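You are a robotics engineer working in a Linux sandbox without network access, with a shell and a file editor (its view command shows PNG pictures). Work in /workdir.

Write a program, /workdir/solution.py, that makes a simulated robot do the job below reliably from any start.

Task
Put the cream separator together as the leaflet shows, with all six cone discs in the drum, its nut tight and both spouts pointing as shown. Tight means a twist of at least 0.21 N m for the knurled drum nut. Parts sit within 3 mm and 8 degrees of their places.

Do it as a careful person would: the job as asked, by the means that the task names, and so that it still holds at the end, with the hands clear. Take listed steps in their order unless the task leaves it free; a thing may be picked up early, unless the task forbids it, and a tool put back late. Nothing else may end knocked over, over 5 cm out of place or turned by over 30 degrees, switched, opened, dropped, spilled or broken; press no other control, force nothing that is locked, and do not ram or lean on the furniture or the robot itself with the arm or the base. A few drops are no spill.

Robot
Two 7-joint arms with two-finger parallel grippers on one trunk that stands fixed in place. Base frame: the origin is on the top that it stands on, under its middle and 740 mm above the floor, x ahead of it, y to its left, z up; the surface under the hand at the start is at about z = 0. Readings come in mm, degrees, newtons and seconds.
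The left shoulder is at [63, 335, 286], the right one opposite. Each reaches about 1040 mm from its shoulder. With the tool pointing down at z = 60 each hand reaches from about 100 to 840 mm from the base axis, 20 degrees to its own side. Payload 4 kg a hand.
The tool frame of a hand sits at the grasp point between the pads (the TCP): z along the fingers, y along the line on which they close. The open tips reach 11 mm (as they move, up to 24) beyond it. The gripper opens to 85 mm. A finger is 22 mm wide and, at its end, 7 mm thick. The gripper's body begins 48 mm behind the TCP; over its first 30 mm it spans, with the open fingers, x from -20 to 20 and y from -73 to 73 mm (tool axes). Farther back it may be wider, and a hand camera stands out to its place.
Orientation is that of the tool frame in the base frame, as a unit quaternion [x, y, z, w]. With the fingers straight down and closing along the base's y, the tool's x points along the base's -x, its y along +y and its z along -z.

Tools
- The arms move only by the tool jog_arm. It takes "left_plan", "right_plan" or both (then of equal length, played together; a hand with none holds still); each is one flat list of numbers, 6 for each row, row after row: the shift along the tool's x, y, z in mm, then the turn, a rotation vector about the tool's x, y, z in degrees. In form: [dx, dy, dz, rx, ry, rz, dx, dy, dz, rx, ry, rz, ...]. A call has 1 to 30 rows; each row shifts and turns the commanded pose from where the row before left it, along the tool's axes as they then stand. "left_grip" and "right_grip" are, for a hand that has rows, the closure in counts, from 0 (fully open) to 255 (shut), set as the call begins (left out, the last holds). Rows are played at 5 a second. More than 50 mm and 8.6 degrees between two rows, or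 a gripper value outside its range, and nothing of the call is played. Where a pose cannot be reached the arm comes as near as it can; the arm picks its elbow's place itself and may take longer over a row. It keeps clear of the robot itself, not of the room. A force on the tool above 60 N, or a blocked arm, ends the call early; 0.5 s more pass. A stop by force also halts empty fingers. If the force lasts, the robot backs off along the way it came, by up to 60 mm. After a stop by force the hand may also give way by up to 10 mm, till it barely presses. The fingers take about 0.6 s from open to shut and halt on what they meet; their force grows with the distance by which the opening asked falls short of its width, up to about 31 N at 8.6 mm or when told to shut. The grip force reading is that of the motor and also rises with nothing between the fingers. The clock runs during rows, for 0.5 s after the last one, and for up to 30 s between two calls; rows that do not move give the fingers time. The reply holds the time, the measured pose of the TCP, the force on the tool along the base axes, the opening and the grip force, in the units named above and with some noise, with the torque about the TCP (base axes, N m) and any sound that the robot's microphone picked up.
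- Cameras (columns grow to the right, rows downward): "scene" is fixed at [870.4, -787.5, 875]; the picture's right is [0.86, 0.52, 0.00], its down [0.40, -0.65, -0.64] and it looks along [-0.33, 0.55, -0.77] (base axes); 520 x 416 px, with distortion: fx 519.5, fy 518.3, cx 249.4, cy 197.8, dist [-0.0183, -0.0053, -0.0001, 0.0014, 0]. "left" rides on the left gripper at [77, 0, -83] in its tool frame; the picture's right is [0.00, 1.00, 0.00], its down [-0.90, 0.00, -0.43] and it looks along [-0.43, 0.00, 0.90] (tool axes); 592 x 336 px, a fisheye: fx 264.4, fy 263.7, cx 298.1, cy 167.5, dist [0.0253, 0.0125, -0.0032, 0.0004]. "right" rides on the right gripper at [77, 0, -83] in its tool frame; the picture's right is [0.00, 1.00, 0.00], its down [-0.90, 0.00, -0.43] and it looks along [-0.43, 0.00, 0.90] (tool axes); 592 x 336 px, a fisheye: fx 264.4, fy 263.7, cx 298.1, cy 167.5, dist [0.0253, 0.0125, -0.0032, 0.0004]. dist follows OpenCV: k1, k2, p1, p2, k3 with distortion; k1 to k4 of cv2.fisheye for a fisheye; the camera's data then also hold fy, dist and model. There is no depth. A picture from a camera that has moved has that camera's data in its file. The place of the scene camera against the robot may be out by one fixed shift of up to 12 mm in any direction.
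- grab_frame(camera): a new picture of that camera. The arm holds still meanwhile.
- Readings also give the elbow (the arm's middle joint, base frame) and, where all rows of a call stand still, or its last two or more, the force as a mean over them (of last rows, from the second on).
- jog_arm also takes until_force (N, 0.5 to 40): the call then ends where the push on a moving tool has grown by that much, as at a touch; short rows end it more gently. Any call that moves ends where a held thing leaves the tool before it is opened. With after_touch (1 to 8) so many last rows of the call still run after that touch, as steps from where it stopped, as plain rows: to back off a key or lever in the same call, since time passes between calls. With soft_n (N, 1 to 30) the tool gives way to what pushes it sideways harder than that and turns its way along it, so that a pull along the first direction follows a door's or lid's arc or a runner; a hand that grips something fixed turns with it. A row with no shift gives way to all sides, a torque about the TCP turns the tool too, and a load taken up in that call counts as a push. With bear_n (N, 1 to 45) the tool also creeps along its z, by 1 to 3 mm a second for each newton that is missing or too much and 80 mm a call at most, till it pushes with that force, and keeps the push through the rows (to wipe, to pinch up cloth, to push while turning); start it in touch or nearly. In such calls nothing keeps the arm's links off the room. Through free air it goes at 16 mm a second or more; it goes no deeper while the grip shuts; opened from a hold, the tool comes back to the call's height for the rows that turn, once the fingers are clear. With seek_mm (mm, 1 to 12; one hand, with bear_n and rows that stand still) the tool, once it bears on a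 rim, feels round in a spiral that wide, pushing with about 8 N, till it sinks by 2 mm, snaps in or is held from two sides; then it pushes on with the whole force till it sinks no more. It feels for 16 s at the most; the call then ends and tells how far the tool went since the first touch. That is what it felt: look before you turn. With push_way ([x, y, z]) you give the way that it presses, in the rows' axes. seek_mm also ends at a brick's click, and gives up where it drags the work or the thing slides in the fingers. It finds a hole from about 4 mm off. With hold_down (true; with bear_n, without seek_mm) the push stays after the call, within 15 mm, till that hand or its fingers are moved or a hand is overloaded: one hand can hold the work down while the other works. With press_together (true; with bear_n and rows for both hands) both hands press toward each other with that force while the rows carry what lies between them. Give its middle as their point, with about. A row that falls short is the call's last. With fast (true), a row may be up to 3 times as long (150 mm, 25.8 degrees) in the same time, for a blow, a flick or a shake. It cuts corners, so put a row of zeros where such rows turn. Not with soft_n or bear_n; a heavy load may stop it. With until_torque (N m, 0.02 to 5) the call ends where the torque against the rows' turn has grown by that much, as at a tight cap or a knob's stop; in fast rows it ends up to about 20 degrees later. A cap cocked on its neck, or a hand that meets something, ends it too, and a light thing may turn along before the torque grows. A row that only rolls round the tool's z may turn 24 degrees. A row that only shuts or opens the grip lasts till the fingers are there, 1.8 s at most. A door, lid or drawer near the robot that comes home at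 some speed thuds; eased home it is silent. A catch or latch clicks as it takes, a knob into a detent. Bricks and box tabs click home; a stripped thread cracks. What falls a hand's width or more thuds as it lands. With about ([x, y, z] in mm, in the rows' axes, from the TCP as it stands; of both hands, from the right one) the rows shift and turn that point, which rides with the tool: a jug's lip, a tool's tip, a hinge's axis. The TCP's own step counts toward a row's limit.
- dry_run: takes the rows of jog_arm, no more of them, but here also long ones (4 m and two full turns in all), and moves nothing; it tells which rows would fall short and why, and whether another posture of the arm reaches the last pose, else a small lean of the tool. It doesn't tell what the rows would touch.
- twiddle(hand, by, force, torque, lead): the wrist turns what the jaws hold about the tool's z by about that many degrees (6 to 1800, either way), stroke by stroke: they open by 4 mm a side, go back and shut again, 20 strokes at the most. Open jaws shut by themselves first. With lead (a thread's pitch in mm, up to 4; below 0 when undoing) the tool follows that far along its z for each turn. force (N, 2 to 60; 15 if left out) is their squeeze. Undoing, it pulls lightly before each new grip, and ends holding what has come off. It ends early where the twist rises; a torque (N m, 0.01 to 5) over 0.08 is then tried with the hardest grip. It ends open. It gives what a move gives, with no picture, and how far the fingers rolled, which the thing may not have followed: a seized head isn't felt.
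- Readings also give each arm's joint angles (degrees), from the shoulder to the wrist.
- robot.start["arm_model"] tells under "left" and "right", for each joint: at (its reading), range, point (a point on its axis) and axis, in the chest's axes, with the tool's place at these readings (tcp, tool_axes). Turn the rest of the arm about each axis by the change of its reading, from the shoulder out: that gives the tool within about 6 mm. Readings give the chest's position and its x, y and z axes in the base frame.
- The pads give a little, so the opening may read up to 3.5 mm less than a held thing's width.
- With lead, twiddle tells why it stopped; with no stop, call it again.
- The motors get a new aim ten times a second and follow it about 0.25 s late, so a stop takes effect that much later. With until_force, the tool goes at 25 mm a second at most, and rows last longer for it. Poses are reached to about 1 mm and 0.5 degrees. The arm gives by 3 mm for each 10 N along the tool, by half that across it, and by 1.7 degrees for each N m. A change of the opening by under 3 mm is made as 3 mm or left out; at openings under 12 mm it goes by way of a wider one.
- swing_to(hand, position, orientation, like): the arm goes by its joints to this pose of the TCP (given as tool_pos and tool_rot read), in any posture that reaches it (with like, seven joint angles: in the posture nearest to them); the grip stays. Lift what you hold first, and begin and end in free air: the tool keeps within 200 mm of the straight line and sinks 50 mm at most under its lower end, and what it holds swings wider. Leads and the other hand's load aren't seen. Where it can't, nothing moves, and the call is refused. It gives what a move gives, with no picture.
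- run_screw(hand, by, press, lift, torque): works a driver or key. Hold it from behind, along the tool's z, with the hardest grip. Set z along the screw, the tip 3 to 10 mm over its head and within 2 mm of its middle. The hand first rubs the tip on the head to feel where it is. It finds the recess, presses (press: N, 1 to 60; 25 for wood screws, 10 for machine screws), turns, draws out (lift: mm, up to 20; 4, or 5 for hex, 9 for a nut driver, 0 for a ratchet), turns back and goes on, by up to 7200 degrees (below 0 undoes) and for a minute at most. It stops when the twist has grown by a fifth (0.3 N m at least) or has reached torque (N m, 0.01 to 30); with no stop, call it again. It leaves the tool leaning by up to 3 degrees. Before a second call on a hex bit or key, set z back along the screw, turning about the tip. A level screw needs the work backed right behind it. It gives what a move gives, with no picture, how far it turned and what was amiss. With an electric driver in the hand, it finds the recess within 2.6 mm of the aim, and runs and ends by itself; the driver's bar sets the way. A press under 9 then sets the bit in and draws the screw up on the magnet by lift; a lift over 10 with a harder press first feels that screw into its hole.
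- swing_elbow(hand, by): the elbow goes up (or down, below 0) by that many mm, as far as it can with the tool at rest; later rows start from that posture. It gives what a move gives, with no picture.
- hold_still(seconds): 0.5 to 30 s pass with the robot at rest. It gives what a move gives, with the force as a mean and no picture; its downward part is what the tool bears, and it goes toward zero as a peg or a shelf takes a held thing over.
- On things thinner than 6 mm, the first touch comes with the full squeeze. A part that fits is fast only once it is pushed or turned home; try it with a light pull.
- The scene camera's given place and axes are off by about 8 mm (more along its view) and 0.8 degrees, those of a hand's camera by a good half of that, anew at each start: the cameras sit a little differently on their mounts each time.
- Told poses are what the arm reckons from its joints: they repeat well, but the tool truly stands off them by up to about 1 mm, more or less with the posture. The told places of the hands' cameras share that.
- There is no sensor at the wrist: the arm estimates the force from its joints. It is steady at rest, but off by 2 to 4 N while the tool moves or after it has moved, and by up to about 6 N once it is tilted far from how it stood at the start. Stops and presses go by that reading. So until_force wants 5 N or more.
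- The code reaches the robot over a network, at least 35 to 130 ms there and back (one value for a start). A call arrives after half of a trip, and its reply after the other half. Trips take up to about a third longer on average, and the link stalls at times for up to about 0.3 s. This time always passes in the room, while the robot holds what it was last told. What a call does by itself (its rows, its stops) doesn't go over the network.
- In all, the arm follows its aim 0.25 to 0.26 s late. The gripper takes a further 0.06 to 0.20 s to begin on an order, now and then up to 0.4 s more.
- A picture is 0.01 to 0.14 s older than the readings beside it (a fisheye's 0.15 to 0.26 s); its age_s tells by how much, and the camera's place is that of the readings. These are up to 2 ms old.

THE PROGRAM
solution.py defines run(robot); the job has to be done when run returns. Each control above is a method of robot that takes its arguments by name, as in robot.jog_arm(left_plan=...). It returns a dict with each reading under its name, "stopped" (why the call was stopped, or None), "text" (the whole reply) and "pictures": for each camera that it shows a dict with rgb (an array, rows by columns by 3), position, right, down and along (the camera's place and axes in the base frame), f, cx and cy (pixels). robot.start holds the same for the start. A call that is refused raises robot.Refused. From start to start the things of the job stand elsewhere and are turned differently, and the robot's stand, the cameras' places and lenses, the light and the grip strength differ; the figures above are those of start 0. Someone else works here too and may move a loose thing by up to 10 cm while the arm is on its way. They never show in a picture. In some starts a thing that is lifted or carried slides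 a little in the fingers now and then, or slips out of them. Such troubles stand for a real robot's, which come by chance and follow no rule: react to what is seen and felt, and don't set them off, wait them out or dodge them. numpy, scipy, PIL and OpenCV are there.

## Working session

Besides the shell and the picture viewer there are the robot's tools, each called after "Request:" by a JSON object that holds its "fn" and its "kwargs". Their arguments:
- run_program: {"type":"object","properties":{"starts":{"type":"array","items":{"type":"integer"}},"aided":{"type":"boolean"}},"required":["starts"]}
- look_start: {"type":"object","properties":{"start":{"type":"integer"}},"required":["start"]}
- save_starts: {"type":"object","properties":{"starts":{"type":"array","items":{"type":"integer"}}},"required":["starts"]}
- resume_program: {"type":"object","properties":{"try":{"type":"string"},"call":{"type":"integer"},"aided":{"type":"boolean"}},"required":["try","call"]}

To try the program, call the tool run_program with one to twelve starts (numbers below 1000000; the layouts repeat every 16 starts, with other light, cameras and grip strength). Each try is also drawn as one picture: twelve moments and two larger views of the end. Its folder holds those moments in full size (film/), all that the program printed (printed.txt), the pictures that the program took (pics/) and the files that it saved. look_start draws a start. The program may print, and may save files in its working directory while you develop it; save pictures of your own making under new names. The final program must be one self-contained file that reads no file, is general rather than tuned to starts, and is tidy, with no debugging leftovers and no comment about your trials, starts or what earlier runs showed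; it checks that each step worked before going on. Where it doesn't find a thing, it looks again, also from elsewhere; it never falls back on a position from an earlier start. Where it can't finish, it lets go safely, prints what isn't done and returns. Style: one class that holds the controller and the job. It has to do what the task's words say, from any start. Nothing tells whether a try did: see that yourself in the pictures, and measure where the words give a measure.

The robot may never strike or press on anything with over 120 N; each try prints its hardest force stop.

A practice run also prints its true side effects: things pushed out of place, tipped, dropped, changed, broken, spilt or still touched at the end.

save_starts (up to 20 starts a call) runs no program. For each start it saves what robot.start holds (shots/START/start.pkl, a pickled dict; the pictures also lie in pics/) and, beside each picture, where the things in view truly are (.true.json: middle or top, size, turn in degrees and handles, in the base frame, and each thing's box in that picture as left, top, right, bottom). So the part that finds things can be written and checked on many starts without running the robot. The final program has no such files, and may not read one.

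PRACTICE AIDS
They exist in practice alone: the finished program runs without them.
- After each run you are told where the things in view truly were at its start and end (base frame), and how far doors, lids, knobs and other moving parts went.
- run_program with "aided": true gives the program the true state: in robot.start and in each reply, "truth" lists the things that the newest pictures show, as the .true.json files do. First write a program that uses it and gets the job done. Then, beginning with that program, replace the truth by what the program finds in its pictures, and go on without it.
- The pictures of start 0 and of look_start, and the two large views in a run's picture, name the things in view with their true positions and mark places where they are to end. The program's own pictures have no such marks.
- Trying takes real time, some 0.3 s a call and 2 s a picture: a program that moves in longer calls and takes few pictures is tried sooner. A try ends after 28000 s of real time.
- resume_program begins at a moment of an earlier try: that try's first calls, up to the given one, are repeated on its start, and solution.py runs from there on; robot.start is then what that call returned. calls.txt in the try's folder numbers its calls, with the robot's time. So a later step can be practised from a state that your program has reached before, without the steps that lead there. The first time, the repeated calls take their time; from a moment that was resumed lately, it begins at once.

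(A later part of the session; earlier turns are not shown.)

```bash
cd /workdir/dev; cat p5_job.py | sed -n 1,420p
```

```text
# ---------------------------------------------------------------------------------- the job

def grip_of(width, tips, leans=(0,), wall=0, slant=0, spacing=15, to_seat=True, awkward=0, swivel=3,
            press=0, at=0):
    """A way to grip a part: the width between the fingers, and the height of their tips on it.

    leans: by how much the hand may lean. wall, slant: the radius and slope of a pinched wall.
    spacing: the angle between grasps. to_seat: whether the fingers have room at the seat.
    swivel: by how much a picture may find the part turned between the pads.
    press: by how much the tips may press on the top that the part lies on.
    at: how far along the part's x the gripped piece stands.
    """
    return SimpleNamespace(**locals())


def rescue_grip(width, height, **more):
    """A grip from any side on a fallen part, at this height on it."""
    return grip_of(width, height, **{'leans': range(-170, 181, 10), 'to_seat': False, **more})


def step_of(kind, height, entry, *grips, yaw=None, drop=0, proud=0, leeway=2.5):
    """One step of the leaflet, in which a part goes on from above.

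    height: that of its seat on the stand. entry: how far above that it meets what guides it.
    yaw: its turn against the stand, if that matters. drop: how far above its seat it is let go.
    proud: how far above its seat it stays till it is screwed down.
    leeway: how far from its seat it may seem to be afterwards.
    """
    return SimpleNamespace(
        kind=kind, seat=shift(0, 0, height) @ turn(Z * (yaw or 0)), way=-Z, entry=entry,
        grips=grips, round=yaw is None, drop=drop, proud=proud, leeway=leeway)


LEANS = (0, 8, -8, 16, -16, 24, -24)
LEAFLET = [
    changed(step_of('crank', 0, 32, grip_of(7.9, 21, (28, 22, 34)), yaw=0),
            seat=shift(50, 0, 74.4) @ turn(Y * 90), way=-X),
    step_of('drum bottom', 111.7, 12, grip_of(16, 57, LEANS)),
    step_of('sealing ring', 127.7, 68, grip_of(56, -8, spacing=30), grip_of(56, -4, awkward=8),
            grip_of(56, -0.5, awkward=16, press=2.5), drop=9.5, leeway=1.9),
    *(step_of('cone disc', 132 + 4.55 * k, 63 - 4.55 * k, grip_of(48, -3),
              grip_of(48, -1, awkward=16, press=3), drop=max(5 - 4 * k, 1.5), leeway=4)
      for k in range(6)),
    step_of('drum hood', 131.7, 63, grip_of(58.2, 10, LEANS[:5])),
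    step_of('drum nut', 181, 14, grip_of(28.2, 2, (0, 11, -11, 22, -22, 33, -33), spacing=5),
            proud=8.1),
    step_of('skim milk spout', 99.6, 95, grip_of(79.4, 62.5),
            grip_of(8.9, 54, LEANS, wall=39.2, to_seat=False), yaw=230),
    step_of('cream spout', 161.6, 33, grip_of(8.9, 29, LEANS[:5], wall=39.2),
            grip_of(79.4, 36.5, awkward=8), yaw=310),
    step_of('float chamber', 197.6, 6, grip_of(8.9, 24, LEANS, wall=39.2),
            grip_of(79.4, 36.5, awkward=8)),
    step_of('float', 209.3, 31, grip_of(11.4, 15, LEANS)),
    step_of('milk tank', 233.6, 6, grip_of(5.5, 60, LEANS[:5], wall=69.4, slant=6.3)),
    step_of('tap', 245.3, 18, grip_of(21.6, 77, LEANS, swivel=0.1), leeway=2),
]
BY_THE_SHAFT = grip_of(8.6, 66, at=68)
BY_THE_SKIRT = rescue_grip(5, 3.5, wall=41.6)
BY_THE_LIP = rescue_grip(8.9, 35, wall=39.2)
BY_BOTH_ENDS = rescue_grip(41.6, 20.8, wall=31, slant=90)
RESCUE_GRIPS = {
    'crank': [rescue_grip(21.4, 54, at=54)],
    'drum bottom': [rescue_grip(58, 12), rescue_grip(16, 44)],
    'cone disc': [rescue_grip(48, 0.9)],
    'drum hood': [rescue_grip(58.2, 14)],
    'drum nut': [rescue_grip(28.2, 8, leans=range(-50, 51, 5), to_seat=True),
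                 rescue_grip(28.2, 6, leans=range(-90, 91, 10))],
    'skim milk spout': [rescue_grip(67.6, 33.8, wall=31, slant=90), rescue_grip(8.9, 61, wall=39.2),
                        rescue_grip(5, 7, wall=41.6)],
    'cream spout': [BY_BOTH_ENDS, BY_THE_LIP, BY_THE_SKIRT],
    'float chamber': [BY_BOTH_ENDS, BY_THE_LIP, BY_THE_SKIRT],
    'float': [rescue_grip(44, 6.5), rescue_grip(11.4, 21)],
    'milk tank': [rescue_grip(5.5, 75, wall=71.1, slant=6.3), BY_THE_SKIRT],
    'tap': [rescue_grip(21.6, 84, leans=range(-55, 56, 5), to_seat=True),
            *(rescue_grip(9.4, height) for height in (52, 36, 26, 16)), rescue_grip(21.6, 84)],
}
LOOSE_PARTS = ('skim milk spout', 'cream spout', 'milk tank', 'float chamber', 'crank', 'float',
               'drum hood', 'drum bottom', 'drum nut')
STACKED = ('skim milk spout', 'cream spout', 'float chamber', 'milk tank')
TOURS = [[*(('left', 610, y, 0) for y in (80, 250, 420)),
          *(('right', 610, y, 0) for y in (-600, -430, -260, -90))],
         [('right', 500, -200, -90), ('right', 500, -330, 90), ('right', 500, -520, 90),
          ('left', 500, 150, 90), ('left', 500, 330, -90)]]
NO_WAY = -100  # the merit of a grip with which a part cannot be put on
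DRUM_RADIUS = 29
NUT_PITCH, NUT_STROKE, NUT_TORQUE = 1.5, 260, 0.3
DRAG = 60  # how far a part is drawn out of a corner
OVER_THE_STAND = 120  # how far above its seat the crank clears the whole stand
ROOF = 90  # the height above which parts stick out of the machine
TAP_ROCKS = 4  # seconds for which the tap may rock in its socket
STEEPEST = 50  # the hand's greatest lean over the table
MEETING = np.array([420, 0, 450])  # where one hand passes a part to the other
SECOND_AIMS = np.array([(0, 0), (0, 0), (1.3, 0), (-1.3, 0), (0, 1.1), (0, -1.1), (2.7, 0),
                        (-2.7, 0), (1.8, 1.5), (-1.8, -1.5), (1.8, -1.5), (-1.8, 1.5), (4.1, 0),
                        (-4.1, 0)])


def crank_grasp(lean):
    """The tool's pose in the crank's frame for a pinch of its arm, close to the hub."""
    lying = shift(0, 0, 20.9) @ turn(Z * 180) @ turn(X * 90)
    corner = shift(-23.5, 0, -5) @ pointing_down(0) @ turn(-Y * lean)
    return lying @ corner @ shift(-11, 0, -tip_reach(7.9))


def shaft_grasp(hand, stand):
    """The tool's pose in the stand's frame for a pinch of its shaft."""
    grip, yaw = BY_THE_SHAFT, wrap(outward(hand, stand[:3, 3]) - bearing(stand[:3, 0]))
    tool = shift(grip.at, 0, grip.tips + tip_reach(grip.width))
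    return tool @ pointing_down(180 * (abs(yaw) > 90))


def sides_of(grip):
    return (-1, 1) if grip.wall else (0,)


def pinch_of(grip, side, height):
    """The pose, in a part's frame, of fingertips that point down on it at this height."""
    return shift(0, side * grip.wall, height) @ turn(-X * side * grip.slant) @ pointing_down(0)


def grasps(step):
    """The ways to hold a part that stands: each a grip, the tool's pose and the direction from
    which the hand comes, both in the part's frame, and how awkward it is."""
    for grip in step.grips:
        behind = shift(0, 0, -tip_reach(grip.width))
        for lean in grip.leans:
            if step.kind == 'crank':
                yield grip, crank_grasp(lean), Y, abs(lean - grip.leans[0])
                continue
            aside = np.sign(lean) * min(abs(lean) / 3, 4)
            tips = grip.tips + (11 - abs(aside)) * np.sin(np.radians(abs(lean)))
            for side, spin in itertools.product(sides_of(grip), range(-165, 195, grip.spacing)):
                pipe_hidden, pipe_in_the_way = abs(spin) > 105, side and abs(spin + 90 * side) < 40
                if step.round or not (pipe_hidden or pipe_in_the_way):
                    pinch = turn(Z * spin) @ pinch_of(grip, side, tips) @ turn(Y * lean)
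                    yield grip, pinch @ shift(aside, 0, 0) @ behind, Z, abs(lean) + grip.awkward


def rescue_grasps(kind, pose):
    """The ways to take a fallen part from above, just to get it off the table."""
    skin = skin_of(SHAPES[kind])[::3]
    for rank, grip in enumerate(RESCUE_GRIPS.get(kind, ())):
        spins = [shift(grip.at, 0, 0) @ turn(Z * spin) for spin in range(0, 360, 15)]
        for side, lean in itertools.product(sides_of(grip), grip.leans):
            pinch = pinch_of(grip, side, grip.tips) @ turn(Y * lean)
            for spin, aside, depth in itertools.product(spins, (-5, 0, 5), (3, 7)):
                grasp = spin @ pinch @ shift(aside, 0, depth - tip_reach(grip.width))
                _, closing, along = (pose @ grasp)[2, :3]
                if along < -0.64 and abs(closing) < 0.3:
                    points = apply(inverse(grasp), skin)
                    if not any(fouls(opened(grip, play), points) for play in (3, 9, 18)):
                        askew = lean_of(pose @ grasp) / 3 + 10 * abs(closing) + abs(aside)
                        yield grip, grasp, -grasp[:3, 2], 30 + 6 * rank + askew - depth


def stood_back(hand, tool):
    """A tool pose, drawn back from a meeting of the hands and toward the hand's own side."""
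    return shift(0, SIDE[hand] * 80, 0) @ tool @ shift(0, 0, -80)


def meeting_poses(kind, tools):
    """Poses of a part at which both hands, at these tool poses on it, come from their own sides."""
    across = tools['right'][:3, 2] - tools['left'][:3, 2]
    centred = turn(swing(unit(across), Y)) @ shift(-(tools['right'] + tools['left'])[:3, 3] / 2)
    weight_at = middle_of(kind, np.eye(4))
    for roll, pitch in itertools.product((0, 20, -20), range(0, 360, 15)):
        pose = shift(MEETING) @ turn(X * roll) @ turn(Y * pitch) @ centred
        hands = [(hand, pose @ tool) for hand, tool in tools.items()]
        if all(tool[2, 2] < 0.1 for _, tool in hands):
            ease = min(min(slack(hand, tool), slack(hand, stood_back(hand, tool)),
                           (115 - twist(hand, tool)) / 2, 20) for hand, tool in hands)
            lever = sum(abs(np.cross(apply(pose, weight_at) - tool[:3, 3], Z) @ tool[:3, 1])
                        for _, tool in hands)
            if ease > 0:
                yield pose, ease - lever / 8 - abs(roll) / 10


def ways_to_leave(load):
    """Attitudes in which a held part can be left on the table, and whether it is meant to lie so.

    Where the hand can't lean far enough for that, the part is left to topple.
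    """
    if load.kind == 'tap':
        lying = [turn(X * 85) @ turn(Z * spin) for spin in range(0, 360, 10)]
        yield resting('tap', min(lying, key=lambda pose: lean_of(pose @ inverse(load.held)))), False
    meant = turn(X * 90 * (load.kind == 'crank'))
    lean = swing(-Z, (meant @ inverse(load.held))[:3, 2])
    for limit in (45, 0):
        excess = max(norm(lean) - limit, 0)
        yield resting(load.kind, turn(-unit(lean) * excess) @ meant), not excess


def misfit(step, pose):
    """How far a part, in the stand's frame, is from its seat in mm; 1.6 degrees count as one."""
    skin, off = skin_of(SHAPES[step.kind]), inverse(step.seat) @ pose
    middle = (skin.min(0) + skin.max(0)) / 2
    angle = tilt_of(off) if step.round else norm(rotation_vector(off))
    return max(norm(apply(off, middle) - middle), angle / 1.6)


class Assembler:
    """Drives both arms and puts the separator together."""

    def __init__(self, robot):
        self.robot, self.state = robot, robot.start
        self.mount = dict.fromkeys(HANDS, MOUNT)
        self.offset = dict.fromkeys(HANDS, np.zeros(3))
        self.hand = 'left'
        self.stand = None
        self.axis = np.zeros(3)
        self.things = []
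        self.fitted = []
        self.load = None
        self.released = None
        self.lost = None
        self.tried = []

    # ------------------------------------------------------------------ what is known

    def tool(self, hand=None):
        hand = hand or self.hand
        pose = shift(self.state[f'{hand}_tool_pos'] + self.offset[hand])
        pose[:3, :3] = Rotation.from_quat(self.state[f'{hand}_tool_rot']).as_matrix()
        return pose

    def opening(self):
        return self.state[f'{self.hand}_opening']

    def sag(self):
        """How far the elbow is below its highest place."""
        return elbow_for(self.hand, self.tool())[0][2] - self.state[f'{self.hand}_elbow'][2]

    def holds(self, grip):
        return max(grip.width - 5, 1.2) < self.opening() < grip.width + (4.5 if grip.wall else 2.5)

    def carries(self):
        return self.holds(self.load.grip) and not self.load.gone

    def check_load(self):
        if not self.carries():
            raise RuntimeError(f'the {self.load.kind} left the fingers')

    def known(self, kind):
        return next((thing for thing in self.things if thing.kind == kind), None)

    def remember(self, kind, pose):
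        self.things.append(SimpleNamespace(kind=kind, pose=pose, fallen=False))

    def forget(self, thing):
        self.things = [other for other in self.things if other is not thing]

    def lose(self, pose, release=None):
        """Notes about where the current part was lost, and how it would be held on its seat."""
        self.lost, self.released = SimpleNamespace(place=pose[:3, 3], release=release), None

    def machine(self):
        """The stand and the parts that are on it, as bodies."""
        if self.stand is None:
            return []
        return [(SHAPES['stand'], self.stand),
                *((SHAPES[part.kind], self.stand @ part.seat) for part in self.fitted)]

    def bodies(self, but=None, without=()):
        return self.machine() + [(SHAPES[thing.kind], thing.pose) for thing in self.things
                                 if thing is not but and thing.kind not in without]

    def drift(self):
        """How far the machine seems to be from where the bare stand was last seen.

        Seen from above it is mostly the top of a stack, and each joint in that has play.
        """
        return (self.stand[:3, 3] - self.axis) * (1, 1, 0)

    def current_step(self):
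        return LEAFLET[min(len(self.fitted), len(LEAFLET) - 1)]

    def obstacles(self, margin):
        """The height map to keep above; a part that was let go or lost may be on its seat."""
        step, bodies = self.current_step(), self.bodies()
        if self.released or self.lost:
            bodies.append((SHAPES[step.kind], raised(self.stand @ step.seat, step.proud + 6)))
        return height_map(bodies, margin)

    def tops(self):
        """The flat bodies that a part can stand on."""
        boards = [(SHAPES[thing.kind], thing.pose) for thing in self.things if thing.kind in BOARDS]
        return boards + [(shape[:1], pose) for shape, pose in self.machine()[:1]]

    def ground(self):
        return cv2.morphologyEx(height_map(self.tops(), 0), cv2.MORPH_CLOSE, np.ones((3, 3)))

    def heap(self):
        """The height map of all that a fallen part can lie on."""
        return height_map(self.bodies(without=['leaflet']), 0)

    # ------------------------------------------------------------------ moving

    def play(self, rows, opening=None, **options):
        """Plays the rows; tells whether they ran to their end."""
        if opening is not None:
            counts = round((WIDEST - opening) / MM_PER_COUNT)
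            options[f'{self.hand}_grip'] = int(np.clip(counts, 0, 255))
        for first in range(0, len(rows), 30):
            options[f'{self.hand}_plan'] = np.ravel(rows[first:first + 30]).tolist()
            self.state = self.robot.jog_arm(**options)
            if self.load and 'left the tool' in (self.state['stopped'] or ''):
                self.load.gone = True
            if self.state['stopped'] or any(words in self.state['text'] for words in FELL_SHORT):
                return False
        return True

    def move(self, *goals, step=45, rest=0, **options):
        poses = [self.tool()]
        for goal in goals:
            poses += straight_way(self.hand, poses[-1], goal, step)
        return self.play(rows_along(poses) + [np.zeros(6)] * rest, **options)

    def settle(self, goal):
        for _ in range(2):
            change = inverse(self.tool()) @ goal
            if norm(change[:3, 3]) < 0.7 and norm(rotation_vector(change)) < 0.6:
                break
            self.move(goal, step=20, rest=1)

    def push(self, goal, way, force):
        """Goes toward the goal till something resists; tells how far it stays short."""
        self.move(goal, step=5, until_force=force)
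        return (goal - self.tool())[:3, 3] @ way

    def bear_down(self, force, rows, **options):
        down = -Z @ self.tool()[:3, :3]
        return self.play(rows, bear_n=force, push_way=down.tolist(), **options)

    def set_fingers(self, opening):
        self.play([np.zeros(6)], opening)

    def travel(self, goal, opening=None):
        """Takes the tool and its load to the goal, over everything on the way."""
        points = hand_points(self.opening())
        if opening is not None:
            points = np.vstack([points, hand_points(opening)])
        if self.load:
            skin = skin_of(SHAPES[self.load.kind])[::5]
            points = np.vstack([points, apply(self.load.held, skin)])
        hand, start, heights = self.hand, self.tool(), self.obstacles(16)
        way = way_over(hand, start, goal, heights, points)
        for stop in [] if is_passable(hand, way) else [upright(start), PARKED[hand]]:
            round_about = way_over(hand, start, stop, heights, points)
            round_about += way_over(hand, stop, goal, heights, points)
            way = round_about if is_passable(hand, round_about) else way
        if not self.move(*way, step=49, rest=1, opening=opening):
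            if self.load and self.load.gone:
                raise RuntimeError(f'the {self.load.kind} left the fingers')
            raise RuntimeError(f'the {hand} arm was stopped on its way')
        if self.sag() > 35:
            self.state = self.robot.swing_elbow(hand=hand, by=self.sag())

    def is_parked(self):
        return SIDE[self.hand] * self.tool()[1, 3] > 400 and self.tool()[2, 3] > 280

    def is_tangled(self):
        """Whether the arm has left the posture that all plans assume: elbow up, wrist bent down."""
        joints = np.array(self.state[f'{self.hand}_joint angles'])
        return self.sag() > 35 or joints[5] < 0 or np.abs(joints).max() > 172

    def park(self):
        try:
            if self.load and lean_of(self.tool()) > STEEPEST + 5:
                self.travel(upright(self.tool()))
            if not self.is_parked():
                self.travel(PARKED[self.hand])
        except RuntimeError:
            if 'out of reach' not in self.state['text']:
                raise
            # A swing strays far from the straight line, so it has to begin high up.
            top = max(self.obstacles(0).max() + 80, self.tool()[2, 3])
            self.move(raised(self.tool(), top - self.tool()[2, 3]))
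            self.unfold()

    def unfold(self):
        """Swings the arm to its parking place and posture, unless that would tip a load over."""
        hand, pose = self.hand, PARKED[self.hand]
        try:
            self.state = self.robot.swing_to(
                hand=hand, like=PARKED_JOINTS[hand],
                position=(pose[:3, 3] - self.offset[hand]).tolist(),
                orientation=Rotation.from_matrix(pose[:3, :3]).as_quat().tolist())
        except self.robot.Refused:
            if not self.load:
                raise

    def use(self, hand):
        """Makes this the working hand, in a good posture and with the other one out of its way."""
        if hand != self.hand:
            self.park()
            self.hand = hand
        if self.is_tangled():
            self.park()
            self.unfold()

    def handiest(self, tools):
        """The hand that comes to its tool pose most easily; in doubt, the working one."""
        return max(HANDS, key=lambda hand: min(slack(hand, tools[hand]), 5) + (hand == self.hand))

    @contextlib.contextmanager
    def other_hand(self):
        """Lets the idle hand work for a while; the load stays where it is."""
        hand, load = self.hand, self.load
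        self.hand, self.load = OTHER[hand], None
        try:
            yield
        finally:
            self.hand, self.load = hand, load

    # ------------------------------------------------------------------ seeing

    def look(self):
        picture = self.robot.grab_frame(camera=self.hand)['pictures'][self.hand]
```

```bash
cd /workdir/dev; cat p5_job.py | sed -n 420,860p
```

```text
        picture = self.robot.grab_frame(camera=self.hand)['pictures'][self.hand]
        tool = told_pose(picture) @ inverse(MOUNT)
        tool[:3, 3] = self.tool()[:3, 3]
        return placed(make_view(picture, self.hand, self.opening()), tool, self.mount[self.hand])

    def view_from(self, hand, tool):
        """A view from about this pose: higher or nearer if the things or the reach ask for it."""
        self.use(hand)
        heights, points = self.obstacles(20), hand_points(85)
        for _ in range(30):
            tool = raised(tool, max(25 - headroom(heights, tool, points), 0))
            if slack(hand, tool) > 0:
                self.travel(tool, WIDEST)
                break
            tool = within_reach(hand, tool, 12)
        return self.look()

    def tour(self, stations):
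        return [self.view_from(hand, shift(x, y, 300) @ pointing_down(yaw))
                for hand, x, y, yaw in stations]

    def sightings(self, views, kind):
        """Where the views may show a thing, with the scores, the likeliest first."""
        free = np.ones(MAP_SIZE, bool)
        if kind not in FIXTURES:
            taken = height_map(self.bodies(without=['leaflet']), 6)
            free = cv2.morphologyEx(taken, cv2.MORPH_CLOSE, np.ones((9, 9))) <= 12
            free &= height_map([(SHAPES['leaflet'], self.known('leaflet').pose)], 14) == 0
        free[:60] = False
        ground, others, fits = self.ground(), self.bodies(without=BOARDS), []
        for guess in candidates(layers_of(views, others), SHAPES[kind], attitudes(kind), free):
            guesses = [guess] if kind in FIXTURES else other_attitudes(views, kind, guess, others)
            fits.append(best_fit(views, kind, guesses, ground, others))
            if fits[-1][1] > CLEAR:
                break
        return ranked(fits)

    def views_round(self, place, height, turns, aside=0):
        """Views of a place from this height, at several turns of the wrist."""
        over = shift(*place[:2], height)
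        hand = max(HANDS, key=lambda hand: min(slack(hand, over @ pointing_down(0)), 10)
                   + SIDE[hand] * (place[1] - self.stand[1, 3]) / 100)
        tools = [over @ pointing_down(outward(hand, place) + turned) for turned in turns]
        return [self.view_from(hand, tool @ shift(aside, 0, 0)) for tool in tools]

    def close_views(self, place):
        """Three views of a place from close by, from different sides on which little covers it."""
        heights, points, options = self.obstacles(20), hand_points(85), []
        around, bodies = place + grid((15, 15), (15, 15), (0, 1)), self.bodies(without=BOARDS)
        leans = [0 * Z, *(lean * heading(way) for lean in (16, 32) for way in range(0, 360, 30))]
        for hand, lean, turned in itertools.product(HANDS, leans, range(-120, 121, 30)):
            level = shift(place) @ turn(lean) @ pointing_down(outward(hand, place) + turned)
            for back in range(130, 300, 20):
                tool = level @ shift(0, 0, -back)
                if headroom(heights, tool, points) > 25:
                    if slack(hand, tool) > 0 and twist(hand, tool) < 150 - norm(lean):
                        eye = (tool @ MOUNT)[:3, 3]
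                        merit = -60 * hidden(around, eye, bodies).mean() - norm(lean) / 3 - back / 4
                        options.append((merit, hand, tool, eye - place))
                    break
        views = []

        def worth(option):
            merit, hand, _, side = option
            apart = [angle_between(side, view.pose[:3, 3] - place) for view in views]
            return merit + min([32, *apart]) + 6 * (hand == self.hand)

        for _ in range(3):
            for _, hand, tool, _ in sorted(options, key=worth, reverse=True):
                if can_get_to(hand, tool, heights):
                    views.append(self.view_from(hand, tool))
                    break
        return views or self.views_round(place, 250, (-90, 0, 90))

    def spot(self, views, kind):
        """The pose of a thing if the views show it; doubtful sightings get a closer look."""
        for pose, score in self.sightings(views, kind):
            if DOUBTFUL < score < 0.55 and kind not in FIXTURES:
                closer = self.views_round(pose[:3, 3], 150, (-45, 45))
                others = self.bodies(without=BOARDS)
                guesses = [pose, *other_attitudes(closer, kind, pose, others)]
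                pose, score = best_fit(closer, kind, guesses, self.ground(), others)
            if score > SURE:
                return pose
        return None

    def search(self, views, kind):
        """Looks for a thing that stands: in the views, then in new ones from all over."""
        for views in itertools.chain([views], map(self.tour, TOURS)):
            pose = self.spot(views, kind)
            if pose is not None:
                return pose
        raise LookupError(f'the {kind} is nowhere to be seen')

    def leads(self, views, kind, done):
        """Places, other than those that are done, where the views may show a fallen part."""
        others, supports = self.bodies(without=BOARDS), [self.ground(), self.heap()]
        covers, free = [(SHAPES['stand'][1:], self.stand), *others[1:]], np.ones(MAP_SIZE, bool)
        free[:50] = free[-20:] = False
        layer, doubtful = layers_of(views, covers, self.tops()), []

        def is_new(pose):
            return all(norm((middle_of(kind, pose) - old)[:2]) > 12 for old in done)

        guesses = candidates(layer, main_body(kind), fallen_attitudes(kind), free)
        for guess in filter(is_new, guesses):
            nearest = nearest_views(views, guess, 3)
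            pose, score = fit_anyhow(nearest, kind, middle_of(kind, guess), 18, supports, others)
            if score > CLEAR and is_new(pose):
                yield middle_of(kind, pose)
            elif score > DOUBTFUL:
                doubtful.append((pose, score))
        yield from (middle_of(kind, pose) for pose, _ in ranked(doubtful)[:3] if is_new(pose))

    def examine(self, kind, place, extent, support):
        """Fits a part, in whatever attitude, to three close views of a place."""
        views, others = self.close_views(place), self.bodies(without=BOARDS)
        pose, score = fit_anyhow(views, kind, place, extent, [support, self.heap()], others)
        level = rests(SHAPES[kind], pose, self.ground())[:2][-1]
        if gap(SHAPES[kind], pose, level) < 3:
            pose = refine(views, SHAPES[kind], level, FLAT, others, (3, 2))[0]
        score *= blackness(views, kind, pose, others)
        return pose, score - 0.6 * max(showing_through(views, SHAPES[kind], pose, others) - 0.2, 0)

    def likely_spots(self, step, place):
        """Where a lost part may be: on the machine, round the place of its loss, then all over."""
        seat, ground, done = raised(self.stand @ step.seat, step.proud), self.ground(), []
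        level = apply(seat, skin_of(SHAPES[step.kind]))[:, 2].min()
        on_machine = middle_of(step.kind, seat), 36, np.full(MAP_SIZE, level)
        over_machine = norm((place - seat[:3, 3])[:2]) < 60
        if over_machine:
            yield on_machine
        for stations in (None, *TOURS):
            views = (self.tour(stations) if stations
                     else self.views_round(place, 250, (-120, 0, 120), 50))
            for lead in self.leads(views, step.kind, done):
                done.append(lead)
                yield lead, 10, ground
            if not (stations or over_machine):
                yield np.r_[place[:2], 25], 36, ground
                yield on_machine

    def hunt(self, step, place):
        """Looks for a part that may lie anyhow, till it shows clearly or there is nowhere left."""
        pose, score = None, 0
        for spot in self.likely_spots(step, place):
            pose, score = best_of((pose, score), self.examine(step.kind, *spot))
            if score > CLEAR:
                break
        if score < SURE:
            raise LookupError(f'the {step.kind} is nowhere to be seen')
        return pose

    def retrieve(self, step):
        """Finds a lost part. One that fell onto its seat counts as let go there."""
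        pose = self.hunt(step, self.lost.place)
        if self.lost.release and misfit(step, inverse(self.stand) @ pose) < step.proud + 10:
            self.released = self.lost.release
        else:
            self.things.insert(0, SimpleNamespace(kind=step.kind, pose=pose, fallen=True))
        self.lost = None

    def calibrate_hand(self, known):
        """Views the stand at three turns of the wrist, which tells how the camera is mounted.

        It also tells how far the tool is off its readings, along the axes on which the stand's
        place is known already.
        """
        foot = self.stand[:3, 3] * (1, 1, 0)
        middle, views = outward(self.hand, foot), []
        over = shift(foot - 25 * heading(middle) + 195 * Z)
        for turned in (-120, 0, 120):
            self.travel(over @ pointing_down(middle + turned))
            views.append(self.look())
        guess = nudged(views, SHAPES['stand'], self.stand, (), grid((10, 1), (10, 1), (6, 2)))
        mount, stand = calibrate(views, guess, self.mount[self.hand])
        score = min(refine([view], SHAPES['stand'], stand, [0.01] * 6, (), [2])[1]
                    for view in views)
        if score < DOUBTFUL:
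            self.park()
            raise RuntimeError('the stand is not where it was')
        offset = np.clip(foot - stand[:3, 3], -6, 6) * known
        self.mount[self.hand], self.offset[self.hand] = mount, offset
        self.stand = shift(offset) @ stand
        return score

    def survey(self):
        """Finds the stand, calibrates both hands on it, then finds all the rest."""
        self.stand, self.things = None, []
        for self.hand in HANDS:
            self.mount[self.hand], self.offset[self.hand] = MOUNT, np.zeros(3)
            self.unfold()
        views = self.tour(TOURS[0])

        def corrected():
            return [placed(view, shift(self.offset[view.hand]) @ view.tool, self.mount[view.hand])
                    for view in views]

        for hand in HANDS:
            self.mount[hand] = mount_from_pads([view for view in views if view.hand == hand])
        self.stand = self.search(corrected(), 'stand')
        for hand, known in zip(HANDS, (Z, X + Y + Z)):
            self.use(hand)
            self.calibrate_hand(known)
        views = corrected()
        for kind in FIXTURES[1:] + LOOSE_PARTS:
            pose = self.search(views, kind)
            for name, offset in ON_RACK if kind == 'full rack' else [(kind, np.eye(4))]:
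                self.remember(name, pose @ offset)

    def locate(self, thing):
        """Measures a part from close by; tells how far it is from where it was thought to be."""
        views, shape, others = [self.look()], SHAPES[thing.kind], self.bodies(thing, BOARDS)
        turns = np.outer(range(-12, 13, 3) if thing.kind == 'crank' else [0], Z)
        offsets = grid(*[(5 if thing.fallen else 12, 1)] * 2, (0, 1))
        guess = nudged(views, shape, thing.pose, others, offsets, turns)
        if thing.fallen:
            pose, score = rated(views, shape, guess, FLAT, others)
        else:
            pose, score = best_fit(views, thing.kind, [guess], self.ground(), others)
            if 'spout' in thing.kind and score > SURE:
                pose, score = aimed(views, thing.kind, pose, others)
        if score < (DOUBTFUL if thing.fallen else SURE):
            self.mislay(thing)
            raise RuntimeError(f'the {thing.kind} is no longer where it was')
        before, thing.pose = thing.pose, pose
        return gap(shape, before, pose)

    def mislay(self, thing):
        self.forget(thing)
        self.lose(thing.pose)

    def sight_machine(self, view, others):
        """Measures the stand, which is loose, and tells how well it shows: 0 if it does not."""
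        whole = merged((shape, inverse(self.stand) @ pose) for shape, pose in self.machine())
        on_table, yaws = raised(self.stand, -self.stand[2, 3]), np.outer(range(-9, 10, 3), Z)

        def fitted(guess, across, up, yaw, reaches=(3, 2, 2)):
            spread = (across, across, up, 0.02, 0.02, yaw)
            return refine([view], whole, guess, spread, others, reaches)

        pose, score = fitted(on_table, 1, 0.3, 0.5, (3, 2))
        if lean_of(view.tool) > STEEPEST:
            # Seen from the side, it also shows by how much the arm mistakes its own height.
            guess = nudged([view], whole, on_table, others, grid((4, 1), (4, 1), (5, 1)), toll=TOLL)
            moved, shown = fitted(guess, 1.5, 2, 0.5)
            if shown > score + 0.05:
                pose, score = moved, shown
        for extents, good in (([16], 0.42), ([110, 16], 0.33)):
            if score < good:
                guess = on_table
                for extent in extents:
                    offsets = grid(*[(extent, 1 + extent // 100)] * 2, (0, 1))
                    guess = nudged([view], whole, guess, others, offsets, yaws)
                moved, shown = fitted(guess, 2, 0.3, 4)
                if shown > max(score, 0.4):
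                    pose, score = moved, shown
        if score < DOUBTFUL:
            return 0
        self.stand = pose
        if norm(self.drift()) > 5:
            self.axis = pose[:3, 3]
        elif not any(part.kind in STACKED for part in self.fitted):
            self.axis = self.axis + 0.4 * self.drift()
        return score

    def find_machine(self):
        """Measures the stand with the hand that is empty."""
        self.park()
        with self.other_hand():
            for turned in (0, -70, 70):
                if self.sight_machine(self.view_of_stand(turned), []) > 0.4:
                    return self.park()
            self.park()
        raise RuntimeError('the stand is not where it was')

    def view_of_stand(self, turned):
        yaw = outward(self.hand, self.stand[:3, 3]) + turned
        return self.view_from(self.hand, shift(self.stand[:3, 3]) @ pointing_down(yaw))

    def sight_load(self, view, swivel):
        """Measures how the part sits between the fingers, and tells how well it shows."""
        kind, grip, others = self.load.kind, self.load.grip, self.bodies(without=BOARDS)
        before = view.tool @ self.load.held
        if kind == 'crank' and grip.to_seat:
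            pose, score = held_crank(view, before, others)
        else:
            pads = view.tool @ shift(0, 0, tip_reach(grip.width) - 5)
            pose, score = held_part(view, SHAPES[kind], before, pads, swivel, others)
        if score < 0.28:
            self.load.unseen += 1
            self.load.gone |= kind == 'sealing ring'
            raise RuntimeError(f'the {kind} does not show between the fingers')
        if 'spout' in kind:
            turned, shown = aimed([view], kind, pose, others)
            pose = turned if shown > SURE else pose
        self.load.held = inverse(view.tool) @ pose
        return score

    def sight_both(self, step):
        """Measures the load, and the stand behind it."""
        view, stood = self.look(), self.stand
        self.sight_load(view, self.load.grip.swivel)
        shown = self.sight_machine(view, [(SHAPES[step.kind], view.tool @ self.load.held)])
        if not (shown or self.load.blind):
            self.find_machine()
            self.load.blind = True
            raise RuntimeError(f'the stand did not show past the {step.kind}')
        if norm((self.stand - stood)[:3, 3]) > 20:
            raise RuntimeError('the stand has been moved')

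    def sight_offered(self, thing, views):
        """Measures a part that is held out, in views of both hands."""
        shape, (offering, taking) = SHAPES[thing.kind], views
        others = [*self.machine(), *offering.hand_bodies, *taking.hand_bodies]
        guess = nudged(views, shape, thing.pose, others, grid(*[(4.5, 1.5)] * 3))
        pose, score = refine(views, shape, guess, (3, 3, 3, 4, 4, 4), others, (4, 3, 2))
        if score < DOUBTFUL:
            raise RuntimeError(f'the {thing.kind} does not show to the other hand')
        thing.pose = pose
        return score

    def sight_seated(self, step, height=0):
        """Measures a part that was let go at its seat; in doubt, looks from elsewhere too."""
        shape, spread, views = SHAPES[step.kind], (1, 1, 2, 2, 2, 4), []
        for turned in (None, -50, 50):
            at_hand = turned is None and norm((self.tool() - self.stand)[:2, 3]) < 150
            views.append(self.look() if at_hand else self.view_of_stand(turned or 0))
            self.sight_machine(views[-1], [(shape, raised(self.stand @ step.seat, height))])
            seat, others = raised(self.stand @ step.seat, height), self.machine()
            if step.kind == 'sealing ring':
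                seat = darkest(views, seat, others)
            pose, score = refine(views, shape, seat, spread, others, (4, 3, 2), seat)
            if score < 0.48:
                offsets = grid((3, 1), (3, 1), (7, 1)) + (6 - height / 2) * Z
                tilts = grid((8, 2), (8, 2), (0, 1))
                guess = nudged(views, shape, seat, others, offsets, tilts, toll=TOLL)
                askew, shown = refine(views, shape, guess, spread, others, (3, 2, 2), guess)
                if shown - TOLL * norm((askew - seat)[:3, 3]) > score:
                    pose, score = askew, shown
            if 'spout' in step.kind and score > 0.4:
                pose, score = aimed(views, step.kind, pose, others)
            score *= blackness(views, step.kind, pose, others)
            off = misfit(step, inverse(self.stand) @ raised(pose, -height))
            if score > 0.4 and (off < step.leeway + height / 2 or len(views) > 1):
                return pose
        self.lose(self.stand, self.released)
        raise RuntimeError(f'the {step.kind} does not show in its place')

    # ------------------------------------------------------------------ picking up

    def way_in(self, step):
        return self.stand[:3, :3] @ step.way

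    def seat_for(self, step, held, yaw, before=0):
        """The tool's pose that puts a part held like this on its seat, or so far before it."""
        tool = self.stand @ step.seat @ inverse(held)
        if step.round:
            tool = turn(Z * (yaw - bearing(tool[:3, 0])), self.stand[:3, 3]) @ tool
        return shift(-self.way_in(step) * before) @ tool

    def yaw_at_stand(self, hand, step, grip, held, heights):
        """The wrist's yaw that suits a part held like this best at the stand, and its merit."""
        middle, points, options = outward(hand, self.stand[:3, 3]), hand_points(grip.width), []
        if not grip.to_seat:
            return NO_WAY, middle
        top = max(apply(pose, skin_of(shape))[:, 2].max() for shape, pose in self.machine()[-2:])
        over = max(step.entry, top - step.seat[2, 3]) + 22 if step.way[2] else step.entry + 7
        for turned in range(-135, 136, 15) if step.round else [0]:
            poses = [self.seat_for(step, held, middle + turned, before) for before in (0, over)]
            spare = min(min(slack(hand, pose), headroom(heights, pose, points), 10)
                        for pose in poses)
            options.append((spare - abs(turned) / 60 if spare >= 0 else NO_WAY, middle + turned))
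        return max(options)

    def judge(self, step, thing=None):
        """A function that tells how well a grasp of a part suits a hand at the stand."""
        heights, merits = height_map(self.bodies(thing)[len(self.machine()):], 6), {}

        def merit_at_stand(hand, grip, grasp):
            held = inverse(grasp)
            key = (hand, grip.to_seat, *(held[:, 2:] if step.round else held).round(2).ravel())
            if key not in merits:
                merits[key] = self.yaw_at_stand(hand, step, grip, held, heights)[0]
            return merits[key]

        return merit_at_stand

    def plans(self, step, thing, roofed):
        """Each hand, grasp and opening of the fingers with which a part can be picked up.

        roofed: whether the hand has to reach in under the parts that stick out of the machine.
        """
        posts = [(SHAPES[other.kind], other.pose) for other in self.things if other.kind in POSTS
                 and norm((other.pose - thing.pose)[:2, 3]) > 8]
        around = self.bodies(thing, POSTS) + posts
        if roofed:
            machine, covered = self.machine(), height_map(around, 12)
            roof = np.vstack([apply(pose, skin_of(shape)[::4]) for shape, pose in machine])
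            roof = roof[roof[:, 2] > ROOF]
            del around[2:len(machine)]
        maps = [height_map(around, margin) for margin in (2, 6, 12)]
        skin = apply(thing.pose, skin_of(SHAPES[thing.kind]))
        merit_at_stand = self.judge(step, thing)
        options = [*grasps(step), *(rescue_grasps(step.kind, thing.pose) if thing.fallen else ())]
        for hand, play, (grip, grasp, way, awkward) in itertools.product(HANDS, (18, 9), options):
            tool, up, wide = thing.pose @ grasp, thing.pose[:3, :3] @ way, opened(grip, play)
            if (up[2] < 0.2 or lean_of(tool) > STEEPEST or slack(hand, tool) < 0
                    or lean_of(tool) > 35 and twist(hand, tool) > 110):
                continue
            points = np.vstack([hand_points(wide), hand_points(grip.width)])
            depth = (skin @ up).max() - (apply(tool, points) @ up).min()
            above = shift(up * max(depth + 22, 32)) @ tool
            lift = 32 * (up if thing.fallen and grip in step.grips else Z)
            if roofed:
                above = from_under(roof, covered, tool, wide, skin[::5])
                if above is None:
                    continue
                lift = (above - tool)[:3, 3]
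            ease = min(min(slack(hand, pose), arm_room(maps[0], hand, pose) / 2)
                       for pose in (tool, above))
            room = sum(headroom(heights, tool, points) + grip.press > 0.5
                       and headroom(heights, above, points) > 0.5 for heights in maps)
            if ease < 0 or not room:
                continue
            yaw, at_stand = bearing(tool[:3, 0]), merit_at_stand(hand, grip, grasp)
            repeats = sum(old.hand == hand and abs(wrap(old.yaw - yaw)) < 25 for old in self.tried)
            merit = (at_stand + min(ease, 10) + 8 * room + play / 2 - 0.7 * awkward - 3 * repeats
                     - abs(wrap(yaw - outward(hand, tool[:3, 3]))) / 40 + 0.5 * (hand == self.hand))
            yield SimpleNamespace(merit=merit, hand=hand, grip=grip, grasp=grasp, wide=wide,
                                  yaw=yaw, direct=at_stand > NO_WAY, back=inverse(tool) @ above,
                                  lift=lift)

    def plan(self, step, thing):
        """The best of the plans; for a fallen part, one that lets the other hand take over."""
        plans = list(self.plans(step, thing, roofed=False))
        if thing.fallen and not plans:
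            plans = list(self.plans(step, thing, roofed=True))
        plans.sort(key=lambda plan: -plan.merit)
        heights, sorts = height_map(self.bodies(), 16), {}
        for plan in plans:
```

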